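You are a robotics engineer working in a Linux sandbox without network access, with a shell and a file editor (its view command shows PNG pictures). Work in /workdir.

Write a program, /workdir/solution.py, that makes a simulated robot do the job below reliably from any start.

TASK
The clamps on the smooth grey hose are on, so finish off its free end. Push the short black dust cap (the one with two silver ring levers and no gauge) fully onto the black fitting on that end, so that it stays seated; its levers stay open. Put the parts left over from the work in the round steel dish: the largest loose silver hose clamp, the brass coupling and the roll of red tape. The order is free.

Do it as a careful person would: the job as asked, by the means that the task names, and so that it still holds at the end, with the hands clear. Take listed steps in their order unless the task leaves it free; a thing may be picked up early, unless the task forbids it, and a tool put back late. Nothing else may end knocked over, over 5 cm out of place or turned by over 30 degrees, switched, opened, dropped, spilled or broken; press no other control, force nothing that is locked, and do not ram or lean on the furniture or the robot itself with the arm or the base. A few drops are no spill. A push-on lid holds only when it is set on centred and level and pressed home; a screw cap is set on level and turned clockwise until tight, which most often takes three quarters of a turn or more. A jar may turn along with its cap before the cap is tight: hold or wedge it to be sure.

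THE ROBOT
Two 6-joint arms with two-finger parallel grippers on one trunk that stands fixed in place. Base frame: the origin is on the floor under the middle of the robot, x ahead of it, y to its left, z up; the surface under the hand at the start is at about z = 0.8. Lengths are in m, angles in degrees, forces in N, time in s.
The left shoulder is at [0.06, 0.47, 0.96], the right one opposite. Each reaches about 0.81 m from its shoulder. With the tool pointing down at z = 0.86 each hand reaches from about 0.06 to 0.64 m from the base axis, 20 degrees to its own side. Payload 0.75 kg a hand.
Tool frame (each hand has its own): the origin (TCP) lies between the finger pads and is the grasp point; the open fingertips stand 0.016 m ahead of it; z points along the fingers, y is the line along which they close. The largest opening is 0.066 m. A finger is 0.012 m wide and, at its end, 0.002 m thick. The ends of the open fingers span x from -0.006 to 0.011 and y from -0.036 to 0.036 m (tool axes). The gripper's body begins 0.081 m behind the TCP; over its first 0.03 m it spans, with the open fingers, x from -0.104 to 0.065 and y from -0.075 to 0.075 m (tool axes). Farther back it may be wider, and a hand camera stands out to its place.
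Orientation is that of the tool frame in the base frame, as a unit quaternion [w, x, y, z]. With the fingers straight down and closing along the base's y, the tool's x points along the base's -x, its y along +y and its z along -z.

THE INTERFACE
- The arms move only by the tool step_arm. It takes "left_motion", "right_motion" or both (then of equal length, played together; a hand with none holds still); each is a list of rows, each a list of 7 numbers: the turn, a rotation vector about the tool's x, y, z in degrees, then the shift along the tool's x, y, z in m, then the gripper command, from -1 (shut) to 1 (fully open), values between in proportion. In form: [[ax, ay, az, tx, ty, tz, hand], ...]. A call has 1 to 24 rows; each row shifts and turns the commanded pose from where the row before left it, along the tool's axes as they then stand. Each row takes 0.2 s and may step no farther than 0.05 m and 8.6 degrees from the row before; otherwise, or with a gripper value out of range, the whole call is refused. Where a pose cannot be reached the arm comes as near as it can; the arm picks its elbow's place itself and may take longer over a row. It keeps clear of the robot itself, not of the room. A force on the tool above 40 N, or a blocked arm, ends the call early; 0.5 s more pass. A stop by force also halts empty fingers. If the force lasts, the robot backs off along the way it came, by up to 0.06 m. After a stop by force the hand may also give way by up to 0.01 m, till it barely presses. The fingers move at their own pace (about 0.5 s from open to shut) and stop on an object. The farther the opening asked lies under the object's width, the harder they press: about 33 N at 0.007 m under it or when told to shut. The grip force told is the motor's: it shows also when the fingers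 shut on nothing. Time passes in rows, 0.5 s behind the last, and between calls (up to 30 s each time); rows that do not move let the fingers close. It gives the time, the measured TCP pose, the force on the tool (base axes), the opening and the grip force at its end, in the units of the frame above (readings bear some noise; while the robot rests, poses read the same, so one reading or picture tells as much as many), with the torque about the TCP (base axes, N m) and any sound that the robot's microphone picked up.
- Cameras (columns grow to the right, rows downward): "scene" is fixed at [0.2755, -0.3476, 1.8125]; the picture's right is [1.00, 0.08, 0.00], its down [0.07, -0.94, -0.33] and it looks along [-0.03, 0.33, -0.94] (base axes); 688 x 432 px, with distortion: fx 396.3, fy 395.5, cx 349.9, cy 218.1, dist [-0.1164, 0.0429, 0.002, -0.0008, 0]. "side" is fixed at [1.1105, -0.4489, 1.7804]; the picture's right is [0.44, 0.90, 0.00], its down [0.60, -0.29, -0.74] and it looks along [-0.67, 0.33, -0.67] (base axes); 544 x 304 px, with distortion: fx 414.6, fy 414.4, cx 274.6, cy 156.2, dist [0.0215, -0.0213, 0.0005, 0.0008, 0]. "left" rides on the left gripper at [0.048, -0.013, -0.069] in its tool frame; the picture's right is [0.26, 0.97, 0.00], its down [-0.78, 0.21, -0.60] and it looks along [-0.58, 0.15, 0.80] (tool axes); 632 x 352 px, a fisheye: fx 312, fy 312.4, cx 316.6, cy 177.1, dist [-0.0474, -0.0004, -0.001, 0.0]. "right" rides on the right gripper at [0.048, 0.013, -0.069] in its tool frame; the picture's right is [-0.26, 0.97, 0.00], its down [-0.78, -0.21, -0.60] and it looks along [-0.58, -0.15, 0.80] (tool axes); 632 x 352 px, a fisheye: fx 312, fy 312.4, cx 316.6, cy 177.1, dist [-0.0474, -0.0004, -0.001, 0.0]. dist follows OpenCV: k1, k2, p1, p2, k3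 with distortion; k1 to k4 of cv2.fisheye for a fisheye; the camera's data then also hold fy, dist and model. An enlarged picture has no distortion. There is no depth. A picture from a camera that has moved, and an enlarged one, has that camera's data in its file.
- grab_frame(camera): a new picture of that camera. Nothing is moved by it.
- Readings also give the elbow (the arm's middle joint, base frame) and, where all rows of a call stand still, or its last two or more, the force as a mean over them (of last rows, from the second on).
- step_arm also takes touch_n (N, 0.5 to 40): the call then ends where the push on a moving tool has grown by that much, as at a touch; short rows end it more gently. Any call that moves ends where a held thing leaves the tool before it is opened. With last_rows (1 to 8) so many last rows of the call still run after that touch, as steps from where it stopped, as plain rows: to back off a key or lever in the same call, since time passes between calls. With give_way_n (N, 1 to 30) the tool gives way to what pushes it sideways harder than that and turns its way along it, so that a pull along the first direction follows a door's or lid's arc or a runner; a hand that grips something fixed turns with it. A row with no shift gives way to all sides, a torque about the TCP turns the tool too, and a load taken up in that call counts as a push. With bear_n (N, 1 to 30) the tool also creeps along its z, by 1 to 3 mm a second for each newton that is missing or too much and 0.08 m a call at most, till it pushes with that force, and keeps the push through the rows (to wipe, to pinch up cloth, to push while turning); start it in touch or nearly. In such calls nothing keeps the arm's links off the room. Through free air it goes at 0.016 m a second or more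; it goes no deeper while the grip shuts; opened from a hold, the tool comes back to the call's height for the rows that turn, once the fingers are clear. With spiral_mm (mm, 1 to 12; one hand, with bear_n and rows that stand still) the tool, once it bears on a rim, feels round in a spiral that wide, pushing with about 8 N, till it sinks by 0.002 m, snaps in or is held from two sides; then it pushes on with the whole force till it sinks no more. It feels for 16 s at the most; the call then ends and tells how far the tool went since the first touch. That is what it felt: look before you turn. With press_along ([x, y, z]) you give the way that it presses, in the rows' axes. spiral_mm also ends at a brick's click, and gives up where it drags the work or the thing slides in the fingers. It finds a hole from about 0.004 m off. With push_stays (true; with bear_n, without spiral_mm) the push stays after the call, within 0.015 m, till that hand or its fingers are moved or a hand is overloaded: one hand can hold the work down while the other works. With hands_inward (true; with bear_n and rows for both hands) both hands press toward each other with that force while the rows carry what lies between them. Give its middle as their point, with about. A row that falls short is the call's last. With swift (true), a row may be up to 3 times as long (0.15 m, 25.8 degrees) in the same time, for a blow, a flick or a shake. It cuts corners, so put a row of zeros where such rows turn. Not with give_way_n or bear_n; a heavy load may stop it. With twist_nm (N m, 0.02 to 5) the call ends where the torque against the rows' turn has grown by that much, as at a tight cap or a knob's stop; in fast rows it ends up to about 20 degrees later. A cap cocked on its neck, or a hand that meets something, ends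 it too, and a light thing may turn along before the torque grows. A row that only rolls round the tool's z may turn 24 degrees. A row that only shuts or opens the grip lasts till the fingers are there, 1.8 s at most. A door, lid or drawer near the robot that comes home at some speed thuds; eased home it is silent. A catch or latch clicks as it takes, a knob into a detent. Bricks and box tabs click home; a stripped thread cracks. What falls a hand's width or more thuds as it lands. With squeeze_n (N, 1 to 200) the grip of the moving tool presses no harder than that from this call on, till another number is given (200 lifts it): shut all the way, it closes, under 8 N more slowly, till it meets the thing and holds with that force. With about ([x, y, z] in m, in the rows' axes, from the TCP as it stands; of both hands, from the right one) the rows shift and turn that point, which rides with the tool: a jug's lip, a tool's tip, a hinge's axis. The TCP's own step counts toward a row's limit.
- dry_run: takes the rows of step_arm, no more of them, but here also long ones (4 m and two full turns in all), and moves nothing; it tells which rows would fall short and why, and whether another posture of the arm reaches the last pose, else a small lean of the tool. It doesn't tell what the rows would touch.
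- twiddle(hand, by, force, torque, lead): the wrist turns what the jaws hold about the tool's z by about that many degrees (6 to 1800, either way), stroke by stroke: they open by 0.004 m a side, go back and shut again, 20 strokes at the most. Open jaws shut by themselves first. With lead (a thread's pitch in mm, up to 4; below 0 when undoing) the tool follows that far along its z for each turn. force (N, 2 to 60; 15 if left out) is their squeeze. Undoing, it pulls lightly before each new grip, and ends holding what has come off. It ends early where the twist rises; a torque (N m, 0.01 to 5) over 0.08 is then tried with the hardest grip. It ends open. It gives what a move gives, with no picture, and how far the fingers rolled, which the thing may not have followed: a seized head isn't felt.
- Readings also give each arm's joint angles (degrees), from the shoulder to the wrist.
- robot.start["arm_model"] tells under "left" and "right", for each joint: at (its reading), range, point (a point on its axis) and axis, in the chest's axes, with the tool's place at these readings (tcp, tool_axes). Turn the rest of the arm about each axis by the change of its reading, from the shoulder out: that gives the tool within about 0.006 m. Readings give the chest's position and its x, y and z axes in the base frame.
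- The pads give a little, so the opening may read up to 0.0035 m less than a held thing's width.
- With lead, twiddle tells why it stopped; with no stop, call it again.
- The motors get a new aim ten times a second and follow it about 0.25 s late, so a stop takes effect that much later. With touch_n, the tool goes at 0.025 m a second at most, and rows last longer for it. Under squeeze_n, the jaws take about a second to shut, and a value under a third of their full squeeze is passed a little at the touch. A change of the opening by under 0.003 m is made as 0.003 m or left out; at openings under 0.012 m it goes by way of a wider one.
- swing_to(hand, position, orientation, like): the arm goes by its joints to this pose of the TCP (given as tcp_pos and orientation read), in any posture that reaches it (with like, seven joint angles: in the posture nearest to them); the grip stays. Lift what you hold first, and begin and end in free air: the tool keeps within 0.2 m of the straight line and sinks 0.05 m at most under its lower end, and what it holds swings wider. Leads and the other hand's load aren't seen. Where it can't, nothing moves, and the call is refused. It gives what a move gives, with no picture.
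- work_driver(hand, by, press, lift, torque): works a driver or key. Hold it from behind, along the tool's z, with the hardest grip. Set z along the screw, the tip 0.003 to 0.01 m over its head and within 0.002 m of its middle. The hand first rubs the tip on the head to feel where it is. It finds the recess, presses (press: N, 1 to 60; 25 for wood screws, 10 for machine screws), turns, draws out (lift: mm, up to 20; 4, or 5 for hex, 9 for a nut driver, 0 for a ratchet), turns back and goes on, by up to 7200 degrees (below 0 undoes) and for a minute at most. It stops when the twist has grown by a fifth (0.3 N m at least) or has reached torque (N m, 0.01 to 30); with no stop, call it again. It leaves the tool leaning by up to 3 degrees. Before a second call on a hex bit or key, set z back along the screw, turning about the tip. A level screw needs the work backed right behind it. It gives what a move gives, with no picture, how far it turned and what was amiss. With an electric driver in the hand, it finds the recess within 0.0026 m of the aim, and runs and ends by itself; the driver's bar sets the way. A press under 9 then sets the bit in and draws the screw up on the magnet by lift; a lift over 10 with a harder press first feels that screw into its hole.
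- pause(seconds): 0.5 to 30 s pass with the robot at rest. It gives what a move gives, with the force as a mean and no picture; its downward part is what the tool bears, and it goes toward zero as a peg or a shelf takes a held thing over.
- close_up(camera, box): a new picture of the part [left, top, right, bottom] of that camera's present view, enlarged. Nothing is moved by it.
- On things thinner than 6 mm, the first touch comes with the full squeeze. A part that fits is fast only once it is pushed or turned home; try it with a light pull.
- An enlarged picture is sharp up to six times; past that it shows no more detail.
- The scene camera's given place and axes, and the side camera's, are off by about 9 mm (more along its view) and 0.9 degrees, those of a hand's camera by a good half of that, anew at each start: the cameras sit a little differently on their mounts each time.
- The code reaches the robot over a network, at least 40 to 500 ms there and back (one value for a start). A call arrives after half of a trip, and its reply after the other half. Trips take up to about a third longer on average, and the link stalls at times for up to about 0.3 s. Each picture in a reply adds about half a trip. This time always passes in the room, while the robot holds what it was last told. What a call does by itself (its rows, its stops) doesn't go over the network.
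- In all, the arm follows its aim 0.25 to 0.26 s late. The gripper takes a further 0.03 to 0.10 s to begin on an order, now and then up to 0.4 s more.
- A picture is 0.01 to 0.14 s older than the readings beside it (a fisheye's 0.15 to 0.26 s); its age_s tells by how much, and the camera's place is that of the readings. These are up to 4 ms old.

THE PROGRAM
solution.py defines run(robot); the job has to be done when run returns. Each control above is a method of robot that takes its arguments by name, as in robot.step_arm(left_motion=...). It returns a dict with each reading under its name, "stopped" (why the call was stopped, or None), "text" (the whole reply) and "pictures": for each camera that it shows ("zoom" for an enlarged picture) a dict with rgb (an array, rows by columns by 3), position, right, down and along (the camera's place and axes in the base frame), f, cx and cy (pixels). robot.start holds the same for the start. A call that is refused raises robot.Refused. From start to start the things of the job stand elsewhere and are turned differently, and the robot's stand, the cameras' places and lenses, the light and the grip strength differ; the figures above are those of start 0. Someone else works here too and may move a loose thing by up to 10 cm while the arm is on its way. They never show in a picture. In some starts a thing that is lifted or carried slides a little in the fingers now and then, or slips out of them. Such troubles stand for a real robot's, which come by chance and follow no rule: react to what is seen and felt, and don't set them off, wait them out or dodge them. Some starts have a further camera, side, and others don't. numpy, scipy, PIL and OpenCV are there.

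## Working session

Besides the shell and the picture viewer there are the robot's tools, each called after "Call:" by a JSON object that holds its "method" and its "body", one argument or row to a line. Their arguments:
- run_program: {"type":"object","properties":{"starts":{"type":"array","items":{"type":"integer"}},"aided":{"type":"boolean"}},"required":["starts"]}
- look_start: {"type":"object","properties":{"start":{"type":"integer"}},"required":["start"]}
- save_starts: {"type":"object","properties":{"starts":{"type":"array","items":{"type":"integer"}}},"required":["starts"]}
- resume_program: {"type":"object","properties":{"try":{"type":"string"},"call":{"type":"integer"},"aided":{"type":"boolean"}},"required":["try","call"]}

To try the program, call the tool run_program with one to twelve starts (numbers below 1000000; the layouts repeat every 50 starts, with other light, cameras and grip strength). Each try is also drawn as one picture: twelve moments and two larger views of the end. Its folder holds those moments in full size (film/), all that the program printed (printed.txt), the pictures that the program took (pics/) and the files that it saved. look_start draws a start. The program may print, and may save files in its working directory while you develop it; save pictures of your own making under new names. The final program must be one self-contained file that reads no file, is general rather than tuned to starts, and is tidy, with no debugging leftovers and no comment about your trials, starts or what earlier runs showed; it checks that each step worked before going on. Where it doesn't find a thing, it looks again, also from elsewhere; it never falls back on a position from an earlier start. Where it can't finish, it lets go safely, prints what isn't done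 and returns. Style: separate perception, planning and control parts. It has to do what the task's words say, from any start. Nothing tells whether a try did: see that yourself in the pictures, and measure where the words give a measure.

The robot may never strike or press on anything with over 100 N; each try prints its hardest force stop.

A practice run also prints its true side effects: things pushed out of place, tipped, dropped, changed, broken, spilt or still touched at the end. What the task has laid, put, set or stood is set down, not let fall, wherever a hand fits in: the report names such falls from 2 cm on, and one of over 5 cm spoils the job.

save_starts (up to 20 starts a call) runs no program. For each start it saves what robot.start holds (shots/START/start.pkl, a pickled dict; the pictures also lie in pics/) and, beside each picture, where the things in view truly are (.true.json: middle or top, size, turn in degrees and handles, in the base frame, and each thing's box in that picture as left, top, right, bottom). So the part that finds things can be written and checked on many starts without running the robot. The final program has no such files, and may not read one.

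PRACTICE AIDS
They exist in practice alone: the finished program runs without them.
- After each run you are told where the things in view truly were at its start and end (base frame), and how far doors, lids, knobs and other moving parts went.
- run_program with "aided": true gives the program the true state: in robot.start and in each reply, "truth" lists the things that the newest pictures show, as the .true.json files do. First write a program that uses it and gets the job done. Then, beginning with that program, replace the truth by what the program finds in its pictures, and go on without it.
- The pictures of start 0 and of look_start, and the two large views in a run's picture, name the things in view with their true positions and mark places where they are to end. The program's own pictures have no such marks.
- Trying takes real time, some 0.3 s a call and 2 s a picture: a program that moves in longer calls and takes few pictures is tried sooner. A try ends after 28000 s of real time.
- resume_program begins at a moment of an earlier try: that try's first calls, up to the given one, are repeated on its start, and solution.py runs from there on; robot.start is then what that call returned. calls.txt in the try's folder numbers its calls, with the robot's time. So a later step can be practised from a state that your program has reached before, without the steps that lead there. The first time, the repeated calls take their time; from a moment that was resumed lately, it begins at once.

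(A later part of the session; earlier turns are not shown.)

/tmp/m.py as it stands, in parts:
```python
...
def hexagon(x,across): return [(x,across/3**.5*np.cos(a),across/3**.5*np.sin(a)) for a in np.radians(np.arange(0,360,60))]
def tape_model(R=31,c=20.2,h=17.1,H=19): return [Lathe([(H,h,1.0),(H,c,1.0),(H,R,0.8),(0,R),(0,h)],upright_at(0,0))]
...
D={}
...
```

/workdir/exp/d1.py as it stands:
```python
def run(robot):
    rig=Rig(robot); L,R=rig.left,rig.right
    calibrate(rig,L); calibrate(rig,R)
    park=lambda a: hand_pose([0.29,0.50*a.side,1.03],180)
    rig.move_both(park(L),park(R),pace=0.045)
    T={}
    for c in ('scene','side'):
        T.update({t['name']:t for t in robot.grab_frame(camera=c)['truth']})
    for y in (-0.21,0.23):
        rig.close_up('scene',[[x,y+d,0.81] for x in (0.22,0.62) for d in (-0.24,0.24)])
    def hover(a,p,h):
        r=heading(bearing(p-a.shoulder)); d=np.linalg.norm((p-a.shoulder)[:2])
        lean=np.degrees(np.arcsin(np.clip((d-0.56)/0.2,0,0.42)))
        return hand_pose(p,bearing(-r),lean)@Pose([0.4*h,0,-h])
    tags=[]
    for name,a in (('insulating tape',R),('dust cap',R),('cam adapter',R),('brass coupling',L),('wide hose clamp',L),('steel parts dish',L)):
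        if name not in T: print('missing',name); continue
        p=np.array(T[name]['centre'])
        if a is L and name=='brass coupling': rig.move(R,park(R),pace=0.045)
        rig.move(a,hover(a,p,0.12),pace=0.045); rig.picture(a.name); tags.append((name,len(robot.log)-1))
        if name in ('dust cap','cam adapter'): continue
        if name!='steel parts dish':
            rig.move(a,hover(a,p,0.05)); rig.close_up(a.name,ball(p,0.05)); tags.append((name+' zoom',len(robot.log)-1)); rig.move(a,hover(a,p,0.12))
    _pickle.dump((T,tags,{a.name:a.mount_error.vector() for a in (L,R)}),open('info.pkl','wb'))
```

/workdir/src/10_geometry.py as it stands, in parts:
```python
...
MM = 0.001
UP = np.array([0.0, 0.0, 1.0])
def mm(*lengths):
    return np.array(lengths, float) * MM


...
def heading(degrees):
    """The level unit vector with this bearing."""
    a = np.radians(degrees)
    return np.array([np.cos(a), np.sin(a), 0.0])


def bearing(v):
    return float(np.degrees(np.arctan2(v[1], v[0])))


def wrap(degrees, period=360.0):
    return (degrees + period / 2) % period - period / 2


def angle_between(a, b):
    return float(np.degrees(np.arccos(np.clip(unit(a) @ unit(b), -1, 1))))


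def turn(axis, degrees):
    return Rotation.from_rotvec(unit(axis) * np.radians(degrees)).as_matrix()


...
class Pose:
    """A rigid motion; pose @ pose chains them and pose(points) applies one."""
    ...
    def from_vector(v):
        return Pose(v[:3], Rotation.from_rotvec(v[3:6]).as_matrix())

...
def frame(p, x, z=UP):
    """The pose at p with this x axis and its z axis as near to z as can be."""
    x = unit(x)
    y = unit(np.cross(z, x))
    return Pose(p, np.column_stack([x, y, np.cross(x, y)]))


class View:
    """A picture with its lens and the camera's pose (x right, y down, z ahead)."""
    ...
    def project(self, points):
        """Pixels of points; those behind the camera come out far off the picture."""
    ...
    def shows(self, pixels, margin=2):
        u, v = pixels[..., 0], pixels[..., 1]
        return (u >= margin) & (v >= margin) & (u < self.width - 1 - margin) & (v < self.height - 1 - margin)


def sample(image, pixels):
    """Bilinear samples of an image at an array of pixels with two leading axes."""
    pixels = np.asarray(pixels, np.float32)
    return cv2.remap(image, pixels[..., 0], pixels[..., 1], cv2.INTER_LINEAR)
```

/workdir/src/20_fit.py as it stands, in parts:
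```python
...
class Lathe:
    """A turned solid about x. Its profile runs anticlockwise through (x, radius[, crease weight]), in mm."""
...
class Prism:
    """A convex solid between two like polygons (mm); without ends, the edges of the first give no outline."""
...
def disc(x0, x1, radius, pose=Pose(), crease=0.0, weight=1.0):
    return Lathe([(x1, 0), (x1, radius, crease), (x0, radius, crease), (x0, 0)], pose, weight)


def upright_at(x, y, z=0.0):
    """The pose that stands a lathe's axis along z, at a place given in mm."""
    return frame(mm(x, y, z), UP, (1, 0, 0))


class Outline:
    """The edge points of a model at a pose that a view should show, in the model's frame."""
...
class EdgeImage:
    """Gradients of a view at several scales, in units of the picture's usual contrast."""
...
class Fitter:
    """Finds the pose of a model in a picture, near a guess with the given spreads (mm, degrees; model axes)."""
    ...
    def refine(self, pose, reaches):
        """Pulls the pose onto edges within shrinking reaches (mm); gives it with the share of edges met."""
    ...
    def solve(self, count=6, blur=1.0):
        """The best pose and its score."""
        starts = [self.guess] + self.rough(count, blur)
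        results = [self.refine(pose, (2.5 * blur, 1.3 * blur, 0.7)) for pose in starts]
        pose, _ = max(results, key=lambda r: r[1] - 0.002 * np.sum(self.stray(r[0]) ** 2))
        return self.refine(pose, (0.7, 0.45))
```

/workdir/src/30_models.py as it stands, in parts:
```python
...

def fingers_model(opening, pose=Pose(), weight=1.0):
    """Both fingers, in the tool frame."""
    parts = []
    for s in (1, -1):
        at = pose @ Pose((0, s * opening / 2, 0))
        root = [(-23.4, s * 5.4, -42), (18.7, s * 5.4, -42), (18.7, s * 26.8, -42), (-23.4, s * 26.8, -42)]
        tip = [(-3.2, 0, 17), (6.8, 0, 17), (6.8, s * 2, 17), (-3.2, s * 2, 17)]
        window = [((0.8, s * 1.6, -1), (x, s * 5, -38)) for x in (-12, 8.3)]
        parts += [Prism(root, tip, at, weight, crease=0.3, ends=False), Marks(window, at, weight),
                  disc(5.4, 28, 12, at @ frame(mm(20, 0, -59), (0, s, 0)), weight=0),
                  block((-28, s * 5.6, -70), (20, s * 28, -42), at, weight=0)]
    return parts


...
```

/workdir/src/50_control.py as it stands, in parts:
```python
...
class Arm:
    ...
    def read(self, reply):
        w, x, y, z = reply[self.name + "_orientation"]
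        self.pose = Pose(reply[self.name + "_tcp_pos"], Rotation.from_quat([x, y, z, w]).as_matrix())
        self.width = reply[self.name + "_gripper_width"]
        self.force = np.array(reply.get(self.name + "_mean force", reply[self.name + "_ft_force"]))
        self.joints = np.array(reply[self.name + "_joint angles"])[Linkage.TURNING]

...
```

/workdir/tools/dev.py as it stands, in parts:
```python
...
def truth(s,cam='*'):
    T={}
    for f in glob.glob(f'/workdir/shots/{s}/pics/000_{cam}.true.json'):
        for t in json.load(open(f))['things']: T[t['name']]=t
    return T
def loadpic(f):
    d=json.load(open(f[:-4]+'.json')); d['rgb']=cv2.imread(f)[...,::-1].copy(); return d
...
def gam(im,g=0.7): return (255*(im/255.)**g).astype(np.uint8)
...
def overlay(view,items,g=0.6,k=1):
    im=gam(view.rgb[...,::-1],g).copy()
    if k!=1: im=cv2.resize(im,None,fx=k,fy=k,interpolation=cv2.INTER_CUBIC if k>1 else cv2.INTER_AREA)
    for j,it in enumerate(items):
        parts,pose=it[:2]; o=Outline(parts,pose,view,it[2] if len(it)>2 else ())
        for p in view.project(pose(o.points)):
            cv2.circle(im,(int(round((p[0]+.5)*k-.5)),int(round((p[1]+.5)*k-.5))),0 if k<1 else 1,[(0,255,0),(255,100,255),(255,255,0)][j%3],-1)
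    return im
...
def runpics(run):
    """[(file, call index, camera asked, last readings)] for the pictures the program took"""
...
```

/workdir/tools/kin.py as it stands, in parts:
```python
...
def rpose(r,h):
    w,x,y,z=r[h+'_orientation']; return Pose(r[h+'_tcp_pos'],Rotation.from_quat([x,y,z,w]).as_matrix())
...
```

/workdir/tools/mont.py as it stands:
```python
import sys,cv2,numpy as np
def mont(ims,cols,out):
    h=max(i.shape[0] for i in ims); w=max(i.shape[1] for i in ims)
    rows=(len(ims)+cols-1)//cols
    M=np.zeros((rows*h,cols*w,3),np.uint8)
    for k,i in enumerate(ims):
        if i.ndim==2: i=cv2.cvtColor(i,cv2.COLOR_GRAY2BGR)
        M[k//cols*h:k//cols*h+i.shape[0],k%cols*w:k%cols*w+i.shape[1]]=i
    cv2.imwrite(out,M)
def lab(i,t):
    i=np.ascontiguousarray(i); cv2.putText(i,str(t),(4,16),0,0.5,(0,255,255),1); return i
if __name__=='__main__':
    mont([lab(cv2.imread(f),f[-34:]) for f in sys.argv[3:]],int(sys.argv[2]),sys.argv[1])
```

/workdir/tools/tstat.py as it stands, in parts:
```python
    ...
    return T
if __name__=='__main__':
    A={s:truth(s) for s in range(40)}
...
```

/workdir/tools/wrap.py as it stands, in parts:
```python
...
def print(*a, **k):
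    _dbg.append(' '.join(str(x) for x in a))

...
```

View /workdir/v/a.png

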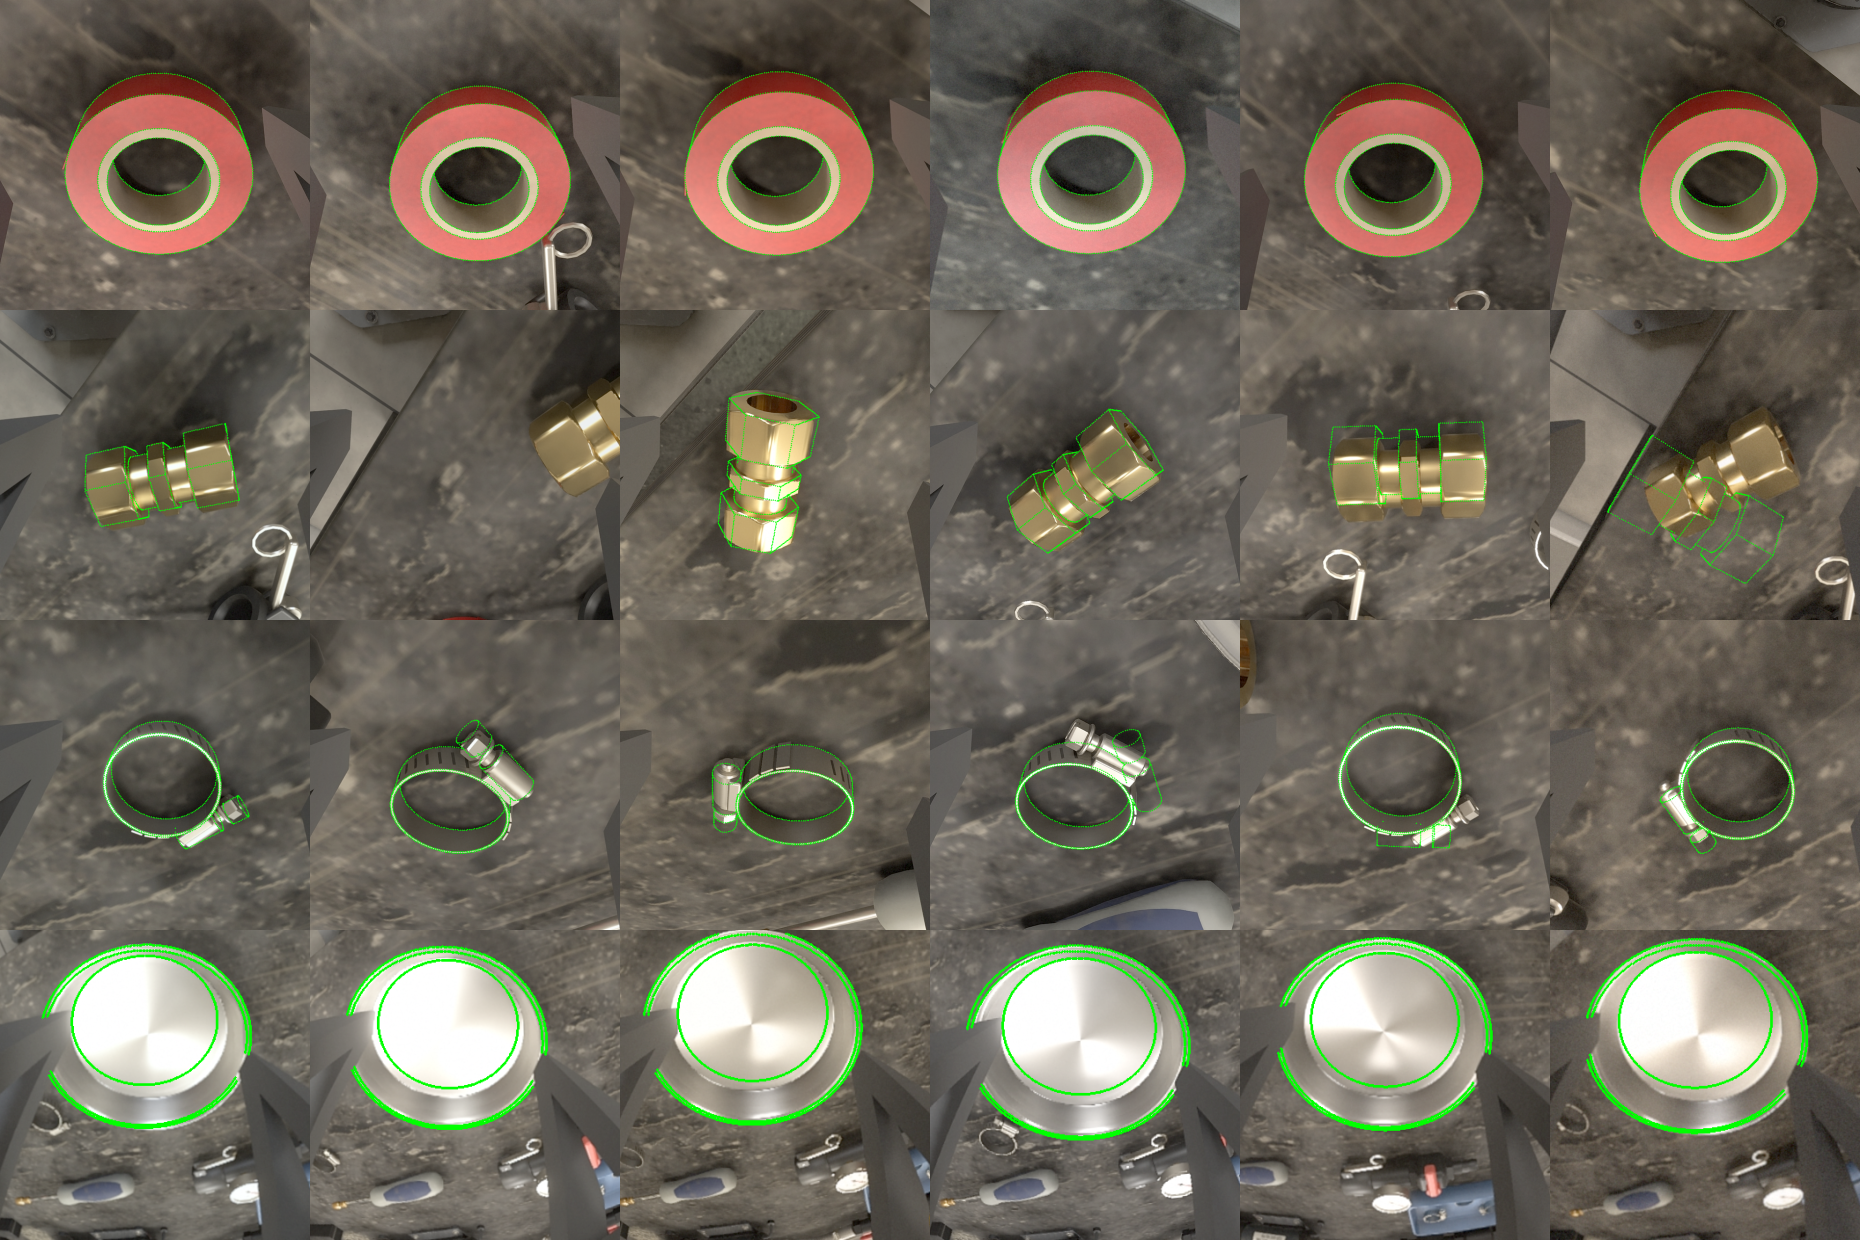

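```bash
cd /workdir; cat >> /tmp/m.py <<'E'
def tints(rgb):
    r,g,b=np.moveaxis(np.log(cv2.GaussianBlur(rgb.astype(np.float32),(0,0),1.0)+12),-1,0)
    red,yellow=r-g,g-b
    return red-np.median(red),yellow-np.median(yellow)
def goldplane(v):
    red,yellow=tints(v.rgb); return np.clip(yellow+0.5*red,-0.05,0.3)
def brass_model(L=26,n=11,w=10.3,m=3,ma=24,na=27,ch=1.0,r=13):
    ax=Pose(mm(0,0,13.5))
    return [Prism(hexagon(a,s),hexagon(b,s),ax) for a,b,s in ((-L+ch,-n-ch,na),(-m,m,ma),(n+ch,L-ch,na))]+[Lathe([(L,0),(L,r),(n,r),(n,w),(-n,w),(-n,r),(-L,r),(-L,0)],ax)]
def tune(model,par,data,steps,plane=None,sp=(3,3,3,3,3,3),rounds=2,reach=(1.0,0.6)):
    ims=[EdgeImage(v,plane(v) if plane else None) for v,f,p in data]; poses=[p for v,f,p in data]
    def sc(par,keep=False):
        M=model(**par); t=[]
        for i,(v,f,g) in enumerate(data):
            p,s=Fitter(M,ims[i],g,sp,f).refine(poses[i],reach); t.append(s)
            if keep: poses[i]=p
        return np.mean(t)
    best=sc(par,True); print('from',round(best,3))
    for k in range(rounds):
        for key,d in steps.items():
            for sg in (1,-1):
                moved=False
                while True:
                    q=dict(par); q[key]+=sg*d/2**k; s=sc(q)
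                    if s>best+0.001: par=q; best=sc(par,True); moved=True
                    else: break
                if moved: break
        print(round(best,3),{k:round(v,2) for k,v in par.items()})
    return par,poses
E
cat > /tmp/a.py <<'E'
exec(open('/tmp/m.py').read())
F=pickle.load(open('/tmp/F.pkl','rb')); ims=[]
data=[]
for s,v,fing,t,TT,hp in D['brass coupling zoom']:
    if s==6: continue
    c=np.array(t['centre']); c[2]=0.8; g=frame(c,heading(t['yaw']))
    p,sc=Fitter(brass_model(),EdgeImage(v,goldplane(v)),g,(10,10,8,3,3,8),fing).solve(6,1.6); print(s,round(sc,2),np.round((p.p-c)*1000,1)); data.append((v,fing,p))
par,poses=tune(brass_model,dict(L=26,n=11,w=10.3,m=3,ma=24,na=27,ch=1.0,r=13),data,dict(n=.8,w=.6,m=.6,ma=1,ch=.6,r=.6),goldplane)
for (v,f,g),p in zip(data,poses):
    v.rgb=np.repeat(((goldplane(v)+.05)*600).astype(np.uint8)[...,None],3,2)
    ims.append(cv2.resize(overlay(v,[(brass_model(**par),p,f)])[100:532,100:532],(370,370),interpolation=cv2.INTER_AREA))
def dish_model(R=75,H=42,f=65,z=2,f0=66): return [Lathe([(H,R-1.5),(H,R),(0,f0),(0,0),(z,0),(z,f,1.0)],upright_at(0,0))]
data=[]
for s,v,fing,t,TT,hp in D['steel parts dish']:
    p,sc=Fitter(dish_model(),EdgeImage(v),Pose.from_vector(F['steel parts dish',s]),(5,5,5,3,3,1),fing).solve(4,2); data.append((v,fing,p))
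par,poses=tune(dish_model,dict(f=65,z=2,f0=66),data,dict(f=1,z=2,f0=1),reach=(2.5,1.5))
for (v,f,g),p,d in list(zip(data,poses,D['steel parts dish']))[:5]:
    print(np.round((p.p-d[3]['centre']+[0,0,0.021])*1000,1),round(angle_between(p.R[:,2],UP),1))
    im=gam(v.rgb[...,::-1],1.0); im=cv2.resize(im,None,fx=1.5,fy=1.5); o=Outline(dish_model(**par),p,v,f)
    for q in v.project(p(o.points))[::6]: cv2.circle(im,tuple(np.round((q+.5)*1.5-.5).astype(int)),1,(0,0,255),-1)
    ims.append(im[:370,330:700])
mont(ims,5,'v/a.png')
E
time python3 /tmp/a.py
```

```text
1 0.22 [ 3.2  0.5 -3.4]
8 0.2 [-6.5 -2.8  2.9]
20 0.2 [ 3.  -4.4  1.3]
23 0.25 [0.5 1.8 0.7]
36 0.18 [ 5.2  2.1 -2.7]
from 0.22
0.273 {'L': 26, 'n': 10.2, 'w': 10.9, 'm': 3, 'ma': 25.0, 'na': 27, 'ch': 0.4, 'r': 13}
0.291 {'L': 26, 'n': 10.2, 'w': 10.6, 'm': 3.6, 'ma': 25.0, 'na': 27, 'ch': 0.1, 'r': 13.3}
from 0.444
0.669 {'f': 63.0, 'z': 12.0, 'f0': 66}
0.677 {'f': 63.5, 'z': 11.0, 'f0': 66}
[ 3.5  4.  -1.4] 1.4
[ 3.2 -3.2  0.4] 1.1
[-11.1  -4.6   1. ] 4.2
[ 1.   1.2 -0.4] 1.3
[-0.9  1.3 -1.2] 0.7
real	0m17.380s
user	0m17.175s
sys	0m0.295s
```

View /workdir/v/a.png

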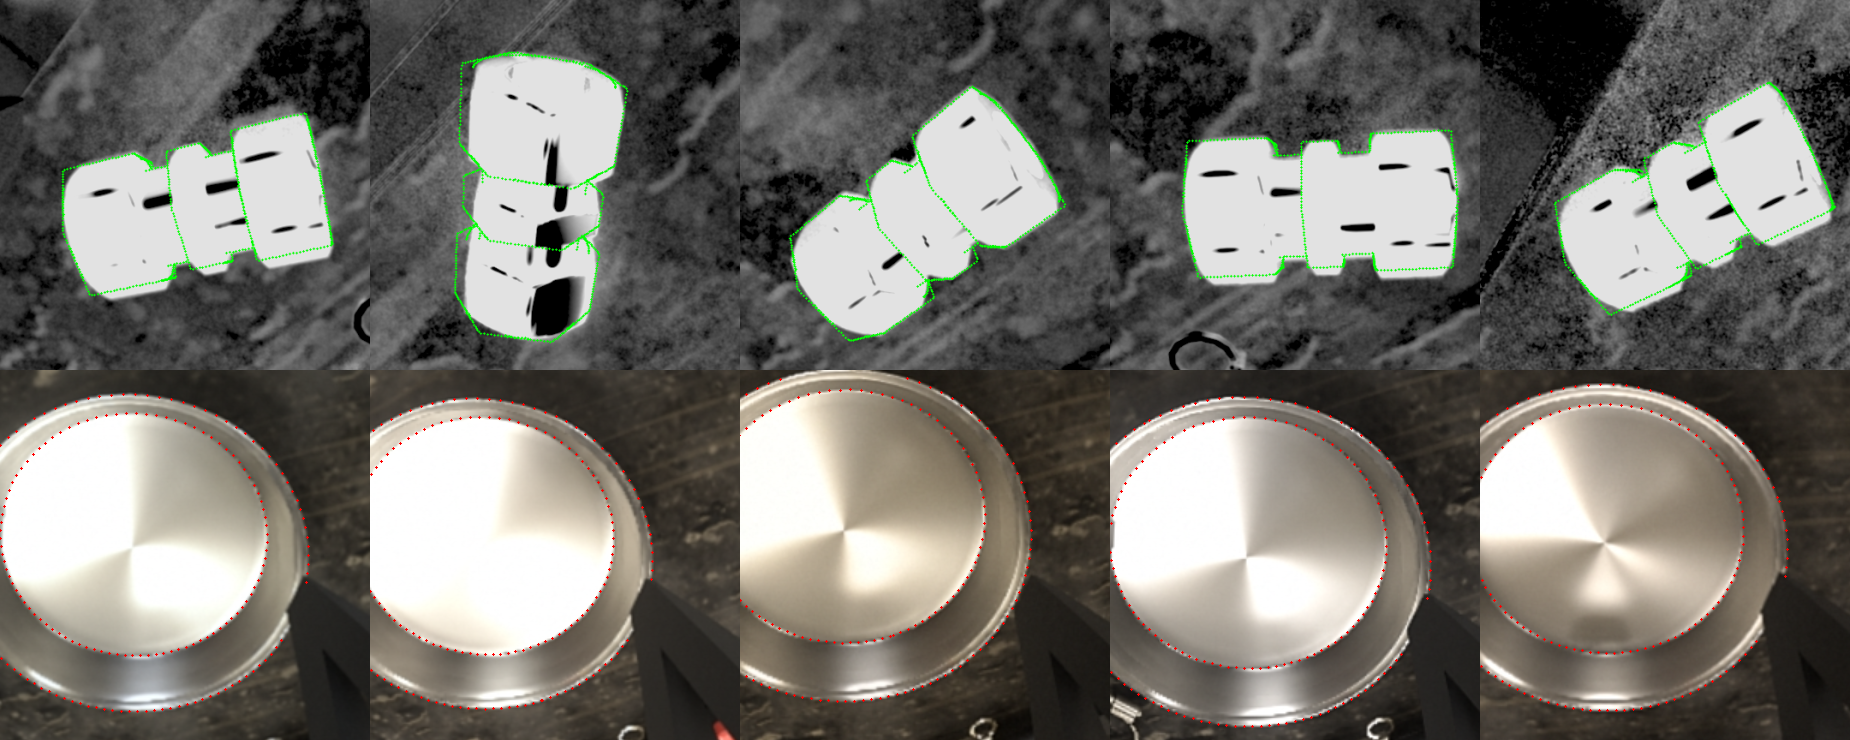

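```bash
cd /workdir; cat > src/35_survey.py <<'E'


# ---------------------------------------------------------------------------
# Perception: finding things on the bench
# ---------------------------------------------------------------------------

BENCH = 0.8
WORK_AREA = np.array([[0.16, -0.46], [0.68, 0.50]])


def round_kernel(radius):
    return cv2.getStructuringElement(cv2.MORPH_ELLIPSE, (2 * radius + 1, 2 * radius + 1))


def ramp(values, low, high):
    return np.clip((values - low) / (high - low), 0, 1).astype(np.float32)


def colour_planes(rgb, seen):
    """How red, how golden and how bright each pixel is beside the picture's usual colour."""
    r, g, b = np.moveaxis(np.log(cv2.GaussianBlur(rgb.astype(np.float32), (0, 0), 0.7) + 12), -1, 0)
    red, yellow, light = (p - np.median(p[seen]) for p in (r - g, g - b, (r + g + b) / 3))
    return {"red": ramp(red, 0.25, 0.45) * seen,
            "gold": ramp(yellow + 0.5 * red, 0.13, 0.27) * ramp(yellow - 0.5 * red, 0.0, 0.08) * seen,
            "light": light * seen}


class TopView:
    """Part of the bench as from straight above, a pixel to the millimetre: rows run along x, columns along y."""

    def __init__(self, view, area, level, hidden=()):
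        self.low = area[0]
        grid = np.meshgrid(*(np.arange(a, b, MM) for a, b in area.T), [BENCH + level], indexing="ij")
        pixels = view.project(np.concatenate(grid, -1))
        clear = np.ones(view.rgb.shape[:2], np.uint8)
        for points in hidden:
            cv2.fillConvexPoly(clear, cv2.convexHull(np.round(view.project(points)).astype(np.int32)), 0)
        self.rgb = sample(view.rgb, pixels)
        self.seen = view.shows(pixels) & (sample(clear, pixels) > 0) & (self.rgb.max(2) > 0)
        self.planes = colour_planes(self.rgb, self.seen)
        light = self.planes["light"]
        gleam = np.minimum(cv2.morphologyEx(light, cv2.MORPH_TOPHAT, round_kernel(6)), light + 0.2)
        self.planes.update(gleam=ramp(gleam, 0.3, 0.7), pale=ramp(light, 0.15, 0.45), dark=ramp(-light, 0.0, 0.3))
        self.planes["near gleam"] = cv2.dilate(self.planes["gleam"], round_kernel(1))
E
cat > /tmp/s.py <<'E'
exec(open('/workdir/tools/dev.py').read())
def survey_views(s,no='018'):
    run=f'runs/{no}_start{s}'; P=runpics(run); return [View(loadpic(f)) for f,i,c,r in P if c=='scene']
E
cat > /tmp/a.py <<'E'
exec(open('/tmp/s.py').read())
ims=[]
for s in (8,20,36):
    vs=survey_views(s); print([(v.width,v.height,round(v.f[0])) for v in vs])
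    t=TopView(vs[1],np.array([[0.2,-0.42],[0.64,0.04]]),0.012); t2=TopView(vs[2],np.array([[0.2,0.0],[0.64,0.2]]),0.012)
    f=lambda a,b: np.concatenate([a,b],1)[::-1,::-1]
    ims.append(gam(f(t.rgb,t2.rgb)[...,::-1]))
    g=lambda k: f(t.planes[k],t2.planes[k])
    ims.append((255*np.dstack([g('gleam'),np.maximum(g('gleam'),g('gold')),np.maximum(np.maximum(g('red'),g('gold')),g('gleam'))])).astype(np.uint8))
    ims.append((255*np.dstack([g('dark'),g('pale'),g('pale')])).astype(np.uint8))
mont([cv2.resize(i,None,fx=.9,fy=.9,interpolation=cv2.INTER_AREA) for i in ims],3,'v/a.png')
E
python3 /tmp/a.py
```

```text
[(688, 432, 509), (688, 433, 951), (688, 433, 1108)]
[(688, 432, 359), (688, 433, 679), (688, 433, 838)]
[(688, 432, 525), (688, 433, 964), (688, 433, 1031)]
```

View /workdir/v/a.png

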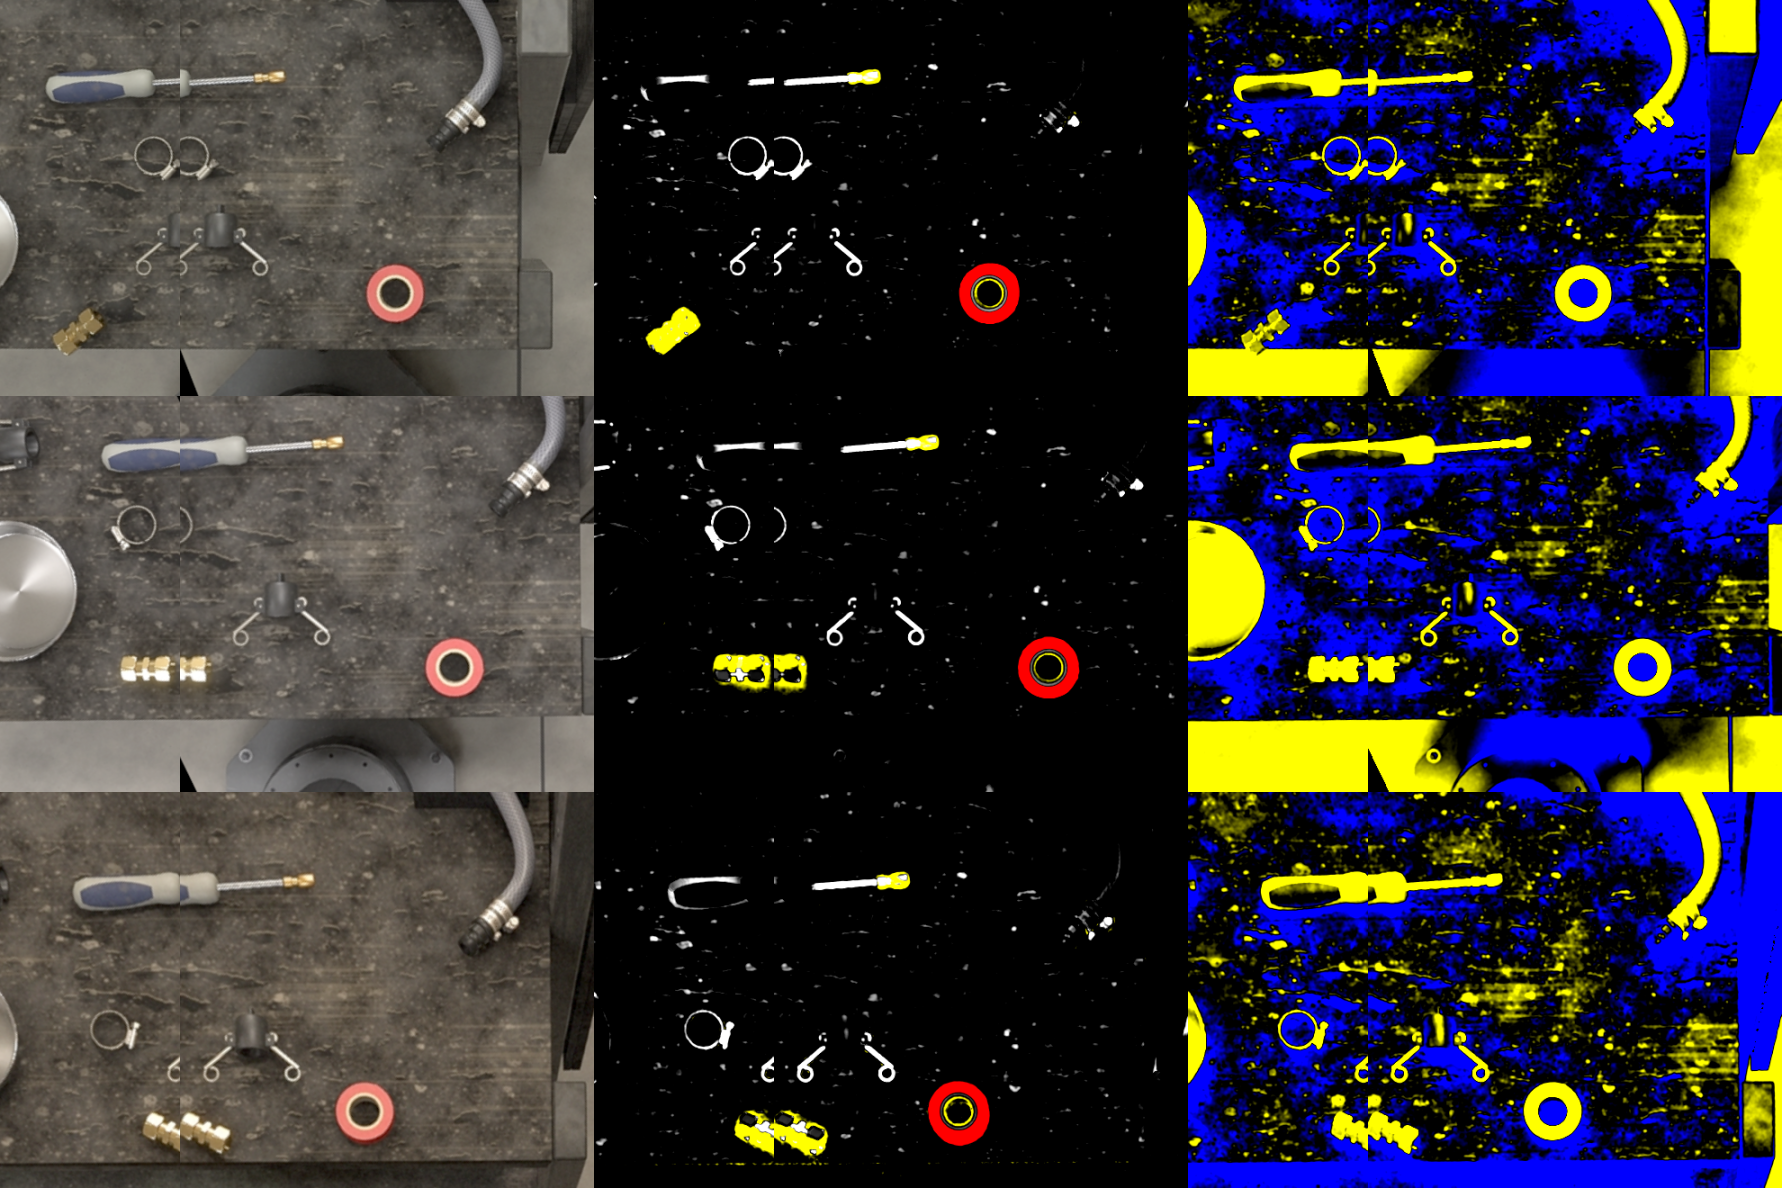

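```bash
cd /workdir; python3 - <<'E'
s=open('src/30_models.py').read()
s=s.replace('''def fingers_model(''','''def tape_model():
    """Like the other loose things, it has its origin on the bench under its middle."""
    return [Lathe([(19, 17.1, 1.0), (19, 20.2, 1.0), (19, 31, 0.8), (0, 31), (0, 17.1)], upright_at(0, 0))]


def coupling_model():
    """The hull of its two nuts, along x."""
    hexagon = [(15.5 * np.cos(a), 13.5 + 15.9 * np.sin(a)) for a in np.radians(np.arange(0, 360, 60))]
    return [Prism([(-25.5, *p) for p in hexagon], [(25.5, *p) for p in hexagon])]


def clamp_model():
    """The screw lies on the side of x."""
    screw = frame(mm(24, 0, 5.5), (0, 1, 0))
    return [Lathe([(11, 19.2, 1.0), (11, 20, 1.0), (0, 20), (0, 19.2)], upright_at(0, 0)),
            disc(-8, 8, 4.6, screw, crease=0.5), disc(12, 18, 4.3, screw, crease=0.5)]


def dish_model():
    return [Lathe([(42, 73.5), (42, 75), (0, 66), (0, 0), (11, 0), (11, 63.5, 1.0)], upright_at(0, 0))]


def fingers_model(''')
open('src/30_models.py','w').write(s)
E
cat > src/35_survey.py <<'E'


# ---------------------------------------------------------------------------
# Perception: finding things on the bench
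# ---------------------------------------------------------------------------

BENCH = 0.8


def round_kernel(radius):
    return cv2.getStructuringElement(cv2.MORPH_ELLIPSE, (2 * radius + 1, 2 * radius + 1))


def ramp(values, low, high):
    return np.clip((values - low) / (high - low), 0, 1).astype(np.float32)


def colour_planes(rgb, seen):
    """How red, golden, blue and light each pixel is beside the picture's usual colour."""
    r, g, b = np.moveaxis(np.log(cv2.GaussianBlur(rgb.astype(np.float32), (0, 0), 0.7) + 12), -1, 0)
    red, yellow, light = ((p - np.median(p[seen])) * seen for p in (r - g, g - b, (r + g + b) / 3))
    return {"red": ramp(red, 0.25, 0.45), "blue": ramp(-yellow - red, 0.05, 0.14), "light": light,
            "gold": ramp(yellow + 0.5 * red, 0.13, 0.27) * ramp(yellow - 0.5 * red, 0.0, 0.08)}


def grey_plane(view):
    return np.sqrt(view.rgb.astype(np.float32).mean(2) + 4)


def brass_plane(view):
    """The hull of the largest golden patch."""
    gold = colour_planes(view.rgb, view.rgb.max(2) > 0)["gold"] > 0.9
    gold = cv2.morphologyEx(gold.astype(np.uint8), cv2.MORPH_OPEN, round_kernel(3))
    patches = cv2.findContours(cv2.morphologyEx(gold, cv2.MORPH_CLOSE, round_kernel(9)),
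                               cv2.RETR_EXTERNAL, cv2.CHAIN_APPROX_SIMPLE)[0]
    plane = np.zeros(gold.shape, np.float32)
    if patches:
        cv2.fillConvexPoly(plane, cv2.convexHull(max(patches, key=cv2.contourArea)), 1.0)
    return plane


class TopView:
    """Part of the bench as from straight above, a pixel to the millimetre: rows run along x, columns along y."""

    LEVEL = BENCH + 0.016

    def __init__(self, view, low, high, hidden=()):
        self.eye, self.low = view.pose.p, np.asarray(low[:2])
        grid = np.meshgrid(np.arange(low[0], high[0], MM), np.arange(low[1], high[1], MM), [self.LEVEL], indexing="ij")
        pixels = view.project(np.concatenate(grid, -1))
        clear = np.ones(view.rgb.shape[:2], np.uint8)
        for points in hidden:
            cv2.fillConvexPoly(clear, cv2.convexHull(np.round(view.project(points)).astype(np.int32)), 0)
        self.rgb = sample(view.rgb, pixels)
        self.seen = view.shows(pixels) & (sample(clear, pixels) > 0) & (self.rgb.max(2) > 0)
        self.planes = planes = colour_planes(self.rgb, self.seen if self.seen.any() else ~self.seen)
        light = planes["light"]
        gleam = np.minimum(cv2.morphologyEx(light, cv2.MORPH_TOPHAT, round_kernel(6)), light + 0.2)
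        planes.update(gleam=ramp(gleam, 0.25, 0.6), pale=ramp(light, 0.15, 0.45), bright=ramp(light, 0.4, 0.8))
        planes["near gleam"] = cv2.dilate(planes["gleam"], round_kernel(1))
        planes["gold"] = cv2.morphologyEx(planes["gold"], cv2.MORPH_CLOSE, round_kernel(7))
        planes["unseen"] = np.float32(~self.seen)

    def find(self, pattern):
        """The pose at which the pattern matches best, and how well."""
        best = (-np.inf, None, None)
        for yaw in pattern.yaws:
            scores = sum(cv2.filter2D(self.planes[name], -1, kernel, borderType=cv2.BORDER_CONSTANT)
                         for name, kernel in pattern.kernels(yaw).items())
            scores = cv2.GaussianBlur(scores, (0, 0), 0.8)
            if scores.max() > best[0]:
                best = (float(scores.max()), np.unravel_index(scores.argmax(), scores.shape), yaw)
        score, cell, yaw = best
        ray = np.r_[self.low + MM * np.array(cell), self.LEVEL] - self.eye
        x, y, _ = self.eye + ray * (BENCH + pattern.level - self.eye[2]) / ray[2]
        return frame((x, y, BENCH), heading(yaw)), score


class Pattern:
    """A thing's looks from above: (plane, weight, strokes) each; a stroke is (x0, y0, x1, y1, near, far) in mm
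    and covers what lies between those distances from the line."""

    def __init__(self, level, yaws, *regions):
        self.level, self.yaws, self.regions = level * MM, yaws, regions
        self.radius = int(max(max(map(abs, s[:4])) + s[5] for *_, strokes in regions for s in strokes)) + 8

    def kernels(self, yaw):
        span = np.arange(-self.radius, self.radius + 1.0)
        grid = np.dstack(np.meshgrid(span, span, indexing="ij")) @ turn(UP, yaw)[:2, :2]
        kernels = {}
        for name, weight, strokes in self.regions:
            covered = np.zeros(grid.shape[:2], bool)
            for x0, y0, x1, y1, near, far in strokes:
                line, offset = np.array([x1 - x0, y1 - y0]), grid - (x0, y0)
                share = np.clip(offset @ line / max(line @ line, 1e-9), 0, 1)
                distance = np.linalg.norm(offset - share[..., None] * line, axis=2)
                covered |= (distance >= near) & (distance <= far)
            kernels[name] = kernels.get(name, 0) + np.float32(covered * weight / covered.sum())
        return kernels


def ring(near, far, x=0.0, y=0.0):
    return x, y, x, y, near, far


TAPE_LOOKS = Pattern(17, [0], ("red", 1, [ring(22, 29)]), ("red", -1, [ring(0, 12)]), ("red", -1, [ring(38, 45)]))
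COUPLING_LOOKS = Pattern(14, range(0, 180, 10),
                         ("gold", 1, [(-20, y, 20, y, 0, 5) for y in (-7, 0, 7)]),
                         ("gold", -1, [(-14, 0, 14, 0, 20, 28)]))
CLAMP_LOOKS = Pattern(11, range(0, 360, 15),
                      ("near gleam", 0.8, [ring(19, 20.2)]), ("pale", 0.2, [(24, -6, 24, 15, 0, 3)]),
                      ("pale", -0.6, [ring(0, 15)]), ("gleam", -0.6, [ring(24, 29)]), ("red", -1, [ring(22, 29)]))
DISH_LOOKS = Pattern(28, [0], ("pale", 1, [ring(0, 70)]), ("pale", -0.8, [ring(80, 90)]),
                     ("unseen", -0.4, [ring(80, 90)]))
CAP_LOOKS = Pattern(20, range(0, 360, 6),
                    ("near gleam", 0.55, [(-4, s * 24.5, 17, s * 50, 0, 1) for s in (1, -1)]),
                    ("near gleam", 0.3, [ring(7.4, 8.6, 22.9, s * 44.7) for s in (1, -1)]),
                    ("near gleam", 0.15, [ring(0, 3, -14, s * 23.5) for s in (1, -1)]),
                    ("gleam", -0.7, [(-25, 0, 20, 0, 0, 14)] + [(-14, s * 34, 3, s * 54, 0, 4) for s in (1, -1)]))
FITTING_LOOKS = Pattern(26, range(0, 360, 8),
                        ("bright", 0.55, [(-41, -5, -41, 5, 0, 4), (-56, -6, -56, 6, 0, 4)]),
                        ("blue", 0.45, [(-76, 0, -90, 0, 0, 7)]),
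                        ("pale", -0.5, [(-22, 0, -5, 0, 0, 9)]),
                        ("pale", -0.5, [(-85, s * 28, -10, s * 28, 0, 3) for s in (1, -1)]))
E
cat > /tmp/a.py <<'E'
exec(open('/tmp/s.py').read())
import time
PAT={'insulating tape':TAPE_LOOKS,'brass coupling':COUPLING_LOOKS,'wide hose clamp':CLAMP_LOOKS,'steel parts dish':DISH_LOOKS,'dust cap':CAP_LOOKS,'cam adapter':FITTING_LOOKS}
def where(n,t):
    c=np.array(t['centre'])
    if n=='dust cap': c=c+[-0.024,0,0]
    if n=='cam adapter': c=c+0.033*heading(138)
    if n=='wide hose clamp': c=c-0.0045*heading(t['yaw'])
    return c
def both(t,n,c):
    p,s=t.find(PAT[n]); keep={k:v.copy() for k,v in t.planes.items()}
    i,j=np.round((p.p[:2]-t.low)/MM).astype(int)
    if n=='cam adapter': i,j=np.round((p(mm(-45,0,0))[:2]-t.low)/MM).astype(int)
    for k in t.planes: cv2.circle(t.planes[k],(int(j),int(i)),{'steel parts dish':85,'dust cap':62}.get(n,38),0,-1)
    p2,s2=t.find(PAT[n]); t.planes=keep
    return np.linalg.norm((p.p-c)[:2])*1000,s,s2,bearing(p.R[:,0])
if __name__=='__main__':
  for s in (1,6,8,20,23,36):
    vs=survey_views(s); T=truth(s); T.update(pickle.load(open(glob.glob(f'runs/018_start{s}/**/info.pkl',recursive=True)[0],'rb'))[0]); t0=time.time()
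    ts=[TopView(vs[1],(0.16,-0.46),(0.68,0.08)),TopView(vs[2],(0.16,-0.06),(0.68,0.5))]; out=''
    for n in PAT:
        if n not in T: out+=' | missing'; continue
        r=[both(t,n,where(n,T[n])) for t in ts]; b=max(r,key=lambda r:r[1]); second=max([x[2] if x[0]<40 else x[1] for x in r])
        out+=' | %s %2d %.2f/%.2f %4d'%(n[:4],b[0],b[1],second,wrap(b[3]-T[n]['yaw']))
    print(s,out,'%.0fs'%(time.time()-t0))
E
cp /tmp/a.py /tmp/det.py; python3 /tmp/a.py
```

```text
1  | insu 21 0.99/0.34  -28 | bras 19 1.00/0.44 -177 | wide 19 0.85/0.35  -11 | stee 16 0.91/0.64   71 | dust 19 0.93/0.51   90 | cam  247 0.98/0.98   68 21s
6  | insu  8 0.95/0.31  157 | bras 10 0.75/0.42    8 | wide 10 0.85/0.35   -6 | stee 19 0.90/0.72  -90 | dust 11 0.88/0.50   90 | cam  277 0.97/0.97   68 21s
8  | insu 32 1.00/0.34  -38 | bras 32 1.00/0.44 -179 | wide 33 0.82/0.44   -2 | stee 33 0.90/0.61  -90 | dust 31 0.91/0.52   90 | cam  266 0.97/0.97   68 21s
20  | insu  7 0.99/0.34    6 | bras  6 0.77/0.45  171 | wide  2 0.80/0.35   -1 | stee  5 0.92/0.58   90 | dust  5 0.89/0.54   90 | cam  262 0.99/0.99   68 17s
23  | insu  3 0.98/0.35   14 | bras  7 0.91/0.42   -6 | wide  5 0.81/0.40  -10 | stee 12 0.90/0.60  158 | dust  3 0.91/0.53   90 | cam  267 0.97/0.97   68 19s
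36  | insu 27 0.99/0.33  -67 | bras 28 0.91/0.52   -6 | wide 29 0.78/0.36  -16 | stee 38 0.94/0.49  -75 | dust 27 0.92/0.53   90 | cam  294 0.98/0.98   68 21s
```

```bash
cd /workdir; python3 - <<'E'
s=open('src/35_survey.py').read()
s=s.replace('''    def find(self, pattern):
        """The pose at which the pattern matches best, and how well."""
        best = (-np.inf, None, None)
        for yaw in pattern.yaws:
            scores = sum(cv2.filter2D(self.planes[name], -1, kernel, borderType=cv2.BORDER_CONSTANT)
                         for name, kernel in pattern.kernels(yaw).items())
            scores = cv2.GaussianBlur(scores, (0, 0), 0.8)
            if scores.max() > best[0]:
                best = (float(scores.max()), np.unravel_index(scores.argmax(), scores.shape), yaw)
        score, cell, yaw = best
        ray = np.r_[self.low + MM * np.array(cell), self.LEVEL] - self.eye
''','''    def find(self, pattern, allowed):
        """The pose at which the pattern matches best among the allowed places, and how well."""
        best, barred = (-np.inf, None, None), ~allowed(self.places)
        for yaw, kernels in pattern.kernels.items():
            scores = sum(cv2.filter2D(self.planes[name], -1, kernel, borderType=cv2.BORDER_CONSTANT)
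                         for name, kernel in kernels.items())
            scores = cv2.GaussianBlur(scores, (0, 0), 0.8) - 2 * barred
            if scores.max() > best[0]:
                best = (float(scores.max()), np.unravel_index(scores.argmax(), scores.shape), yaw)
        score, cell, yaw = best
        ray = self.places[cell] - self.eye
''')
s=s.replace('''        self.eye, self.low = view.pose.p, np.asarray(low[:2])
''','''        self.eye = view.pose.p
''').replace('''        pixels = view.project(np.concatenate(grid, -1))
''','''        self.places = np.concatenate(grid, -1)
        pixels = view.project(self.places)
''').replace('''        self.level, self.yaws, self.regions = level * MM, yaws, regions
''','''        self.level, self.regions = level * MM, regions
''').replace('''strokes)) + 8

    def kernels(self, yaw):''','''strokes)) + 8
        self.kernels = {yaw: self.drawn(yaw) for yaw in yaws}

    def drawn(self, yaw):''')
open('src/35_survey.py','w').write(s)
s=open('/tmp/det.py').read()
s=s.replace("def both(t,n,c):","def both(t,n,c,al=None):\n    al=al or (lambda P: np.hypot(P[...,0]-0.06,P[...,1]+0.47)<0.58 if n=='cam adapter' else np.hypot(P[...,0]-0.06,np.abs(P[...,1])-0.47)<0.7)").replace("t.find(PAT[n])","t.find(PAT[n],al)").replace("t.low","t.places[0,0,:2]")
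open('/tmp/det.py','w').write(s)
E
cat > /tmp/a.py <<'E'
__name__='x'
exec(open('/tmp/det.py').read()); exec(open('/tmp/m.py').read().split("D={}")[1].join(["D={}",""]).split('def tints')[0])
for n in PAT:
    out=''
    for s,v,fing,t,TT,hp in D.get(n,[]):
        c=where(n,t); hid=[(w@p.pose)(p.corners) for p,w in fing if isinstance(p,Prism)]
        tv=TopView(v,c-0.22,c+0.22,hid); b=both(tv,n,c,lambda P:np.linalg.norm((P-c)[...,:2],axis=-1)<0.14)
        out+=' | %2d %.2f/%.2f %4d'%(b[0],b[1],b[2],wrap(b[3]-t['yaw']))
    print(n[:6],out)
for s in (1,6,8,20,23,36):
    vs=survey_views(s); T=truth(s); n='cam adapter'
    b=both(TopView(vs[1],(0.16,-0.46),(0.68,0.08)),n,where(n,T[n])); print(s,np.round(b,2))
E
time python3 /tmp/a.py
```

```text
insula  |  4 0.98/0.01  -28 | 11 0.97/0.02  157 |  8 0.98/0.00  -38 |  5 0.98/0.01    6 |  3 0.99/0.00   14 | 14 0.97/0.03  -67
brass   |  3 1.00/0.00 -177 |  6 1.00/0.30    8 | 20 0.97/0.00 -179 |  9 1.00/0.00 -179 |  0 1.00/0.00    4 |  7 1.00/0.06    4
wide h  |  4 0.87/0.28    4 |  5 0.83/0.33   -6 |  7 0.80/0.36   -2 |  6 0.83/0.34  -16 |  1 0.86/0.33    5 |  7 0.85/0.29  -16
steel   | 13 0.59/0.18   71 |  4 0.59/0.19  -90 |  7 0.56/0.08  -90 | 13 0.60/0.20   90 | 15 0.57/0.20  158 | 16 0.57/0.20  -75
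dust c 
cam ad  |  9 0.89/0.82  -92 | 15 0.92/0.86  -92 | 20 0.91/0.82 -100 | 16 0.91/0.83  -92 |  8 0.91/0.83  -92 | 19 0.90/0.83  -92
1 [ 19.68   0.93   0.72 136.  ]
6 [ 11.54   0.94   0.78 136.  ]
8 [ 29.77   0.92   0.73 136.  ]
20 [ 11.76   0.93   0.74 136.  ]
23 [  6.54   0.94   0.74 136.  ]
36 [ 31.99   0.9    0.79 136.  ]
real	0m56.690s
user	0m55.046s
sys	0m1.318s
```

```bash
cd /workdir; ls runs/018_start1/film | head -30 | tr '\n' ' '; cat > /tmp/a.py <<'E'
exec(open('/workdir/tools/dev.py').read())
L=pickle.load(open('runs/018_start1/log.pkl','rb')); r=L[13][2]; print(r['stopped']); P=rpose(r,'right')
print('rail corners',np.round(P([[x,y,-0.1] for x in (-0.028,0.028) for y in (-0.075,0.075)]),3).tolist())
L=pickle.load(open('runs/017_start7/log.pkl','rb')); r=L[108][2]; print([k for k in r], r.get('heard'))
f=[f for f,i,c,_ in runpics('runs/018_start1') if i==14][0]
cv2.imwrite('v/a.png',gam(cv2.imread(f)))
E
python3 /tmp/a.py
```

```text
00_0s.png 01_0s.png 02_5s.png 03_5s.png 04_11s.png 05_11s.png 06_18s.png 07_18s.png 08_24s.png 09_24s.png 10_28s.png 11_28s.png stopped in row 4 (right hand): the force on the tool passed its limit at 40 N (the readings are from after the stop); the commanded pose is now the measured one
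rail corners [[0.488, -0.301, 1.037], [0.411, -0.172, 1.038], [0.44, -0.33, 1.037], [0.363, -0.201, 1.038]]
['stopped', 'text', 'clock', 'left_tcp_pos', 'left_orientation', 'left_ft_force', 'left_mean force', 'left_torque', 'left_gripper_width', 'left_gripper_force', 'left_joint angles', 'left_elbow', 'right_tcp_pos', 'right_orientation', 'right_ft_force', 'right_mean force', 'right_torque', 'right_gripper_width', 'right_gripper_force', 'right_joint angles', 'right_elbow', "left joints allow a turn about the tool's z of", "right joints allow a turn about the tool's z of", 'chest position', 'chest axes', 'heard', 'truth', 'pictures'] snap
```

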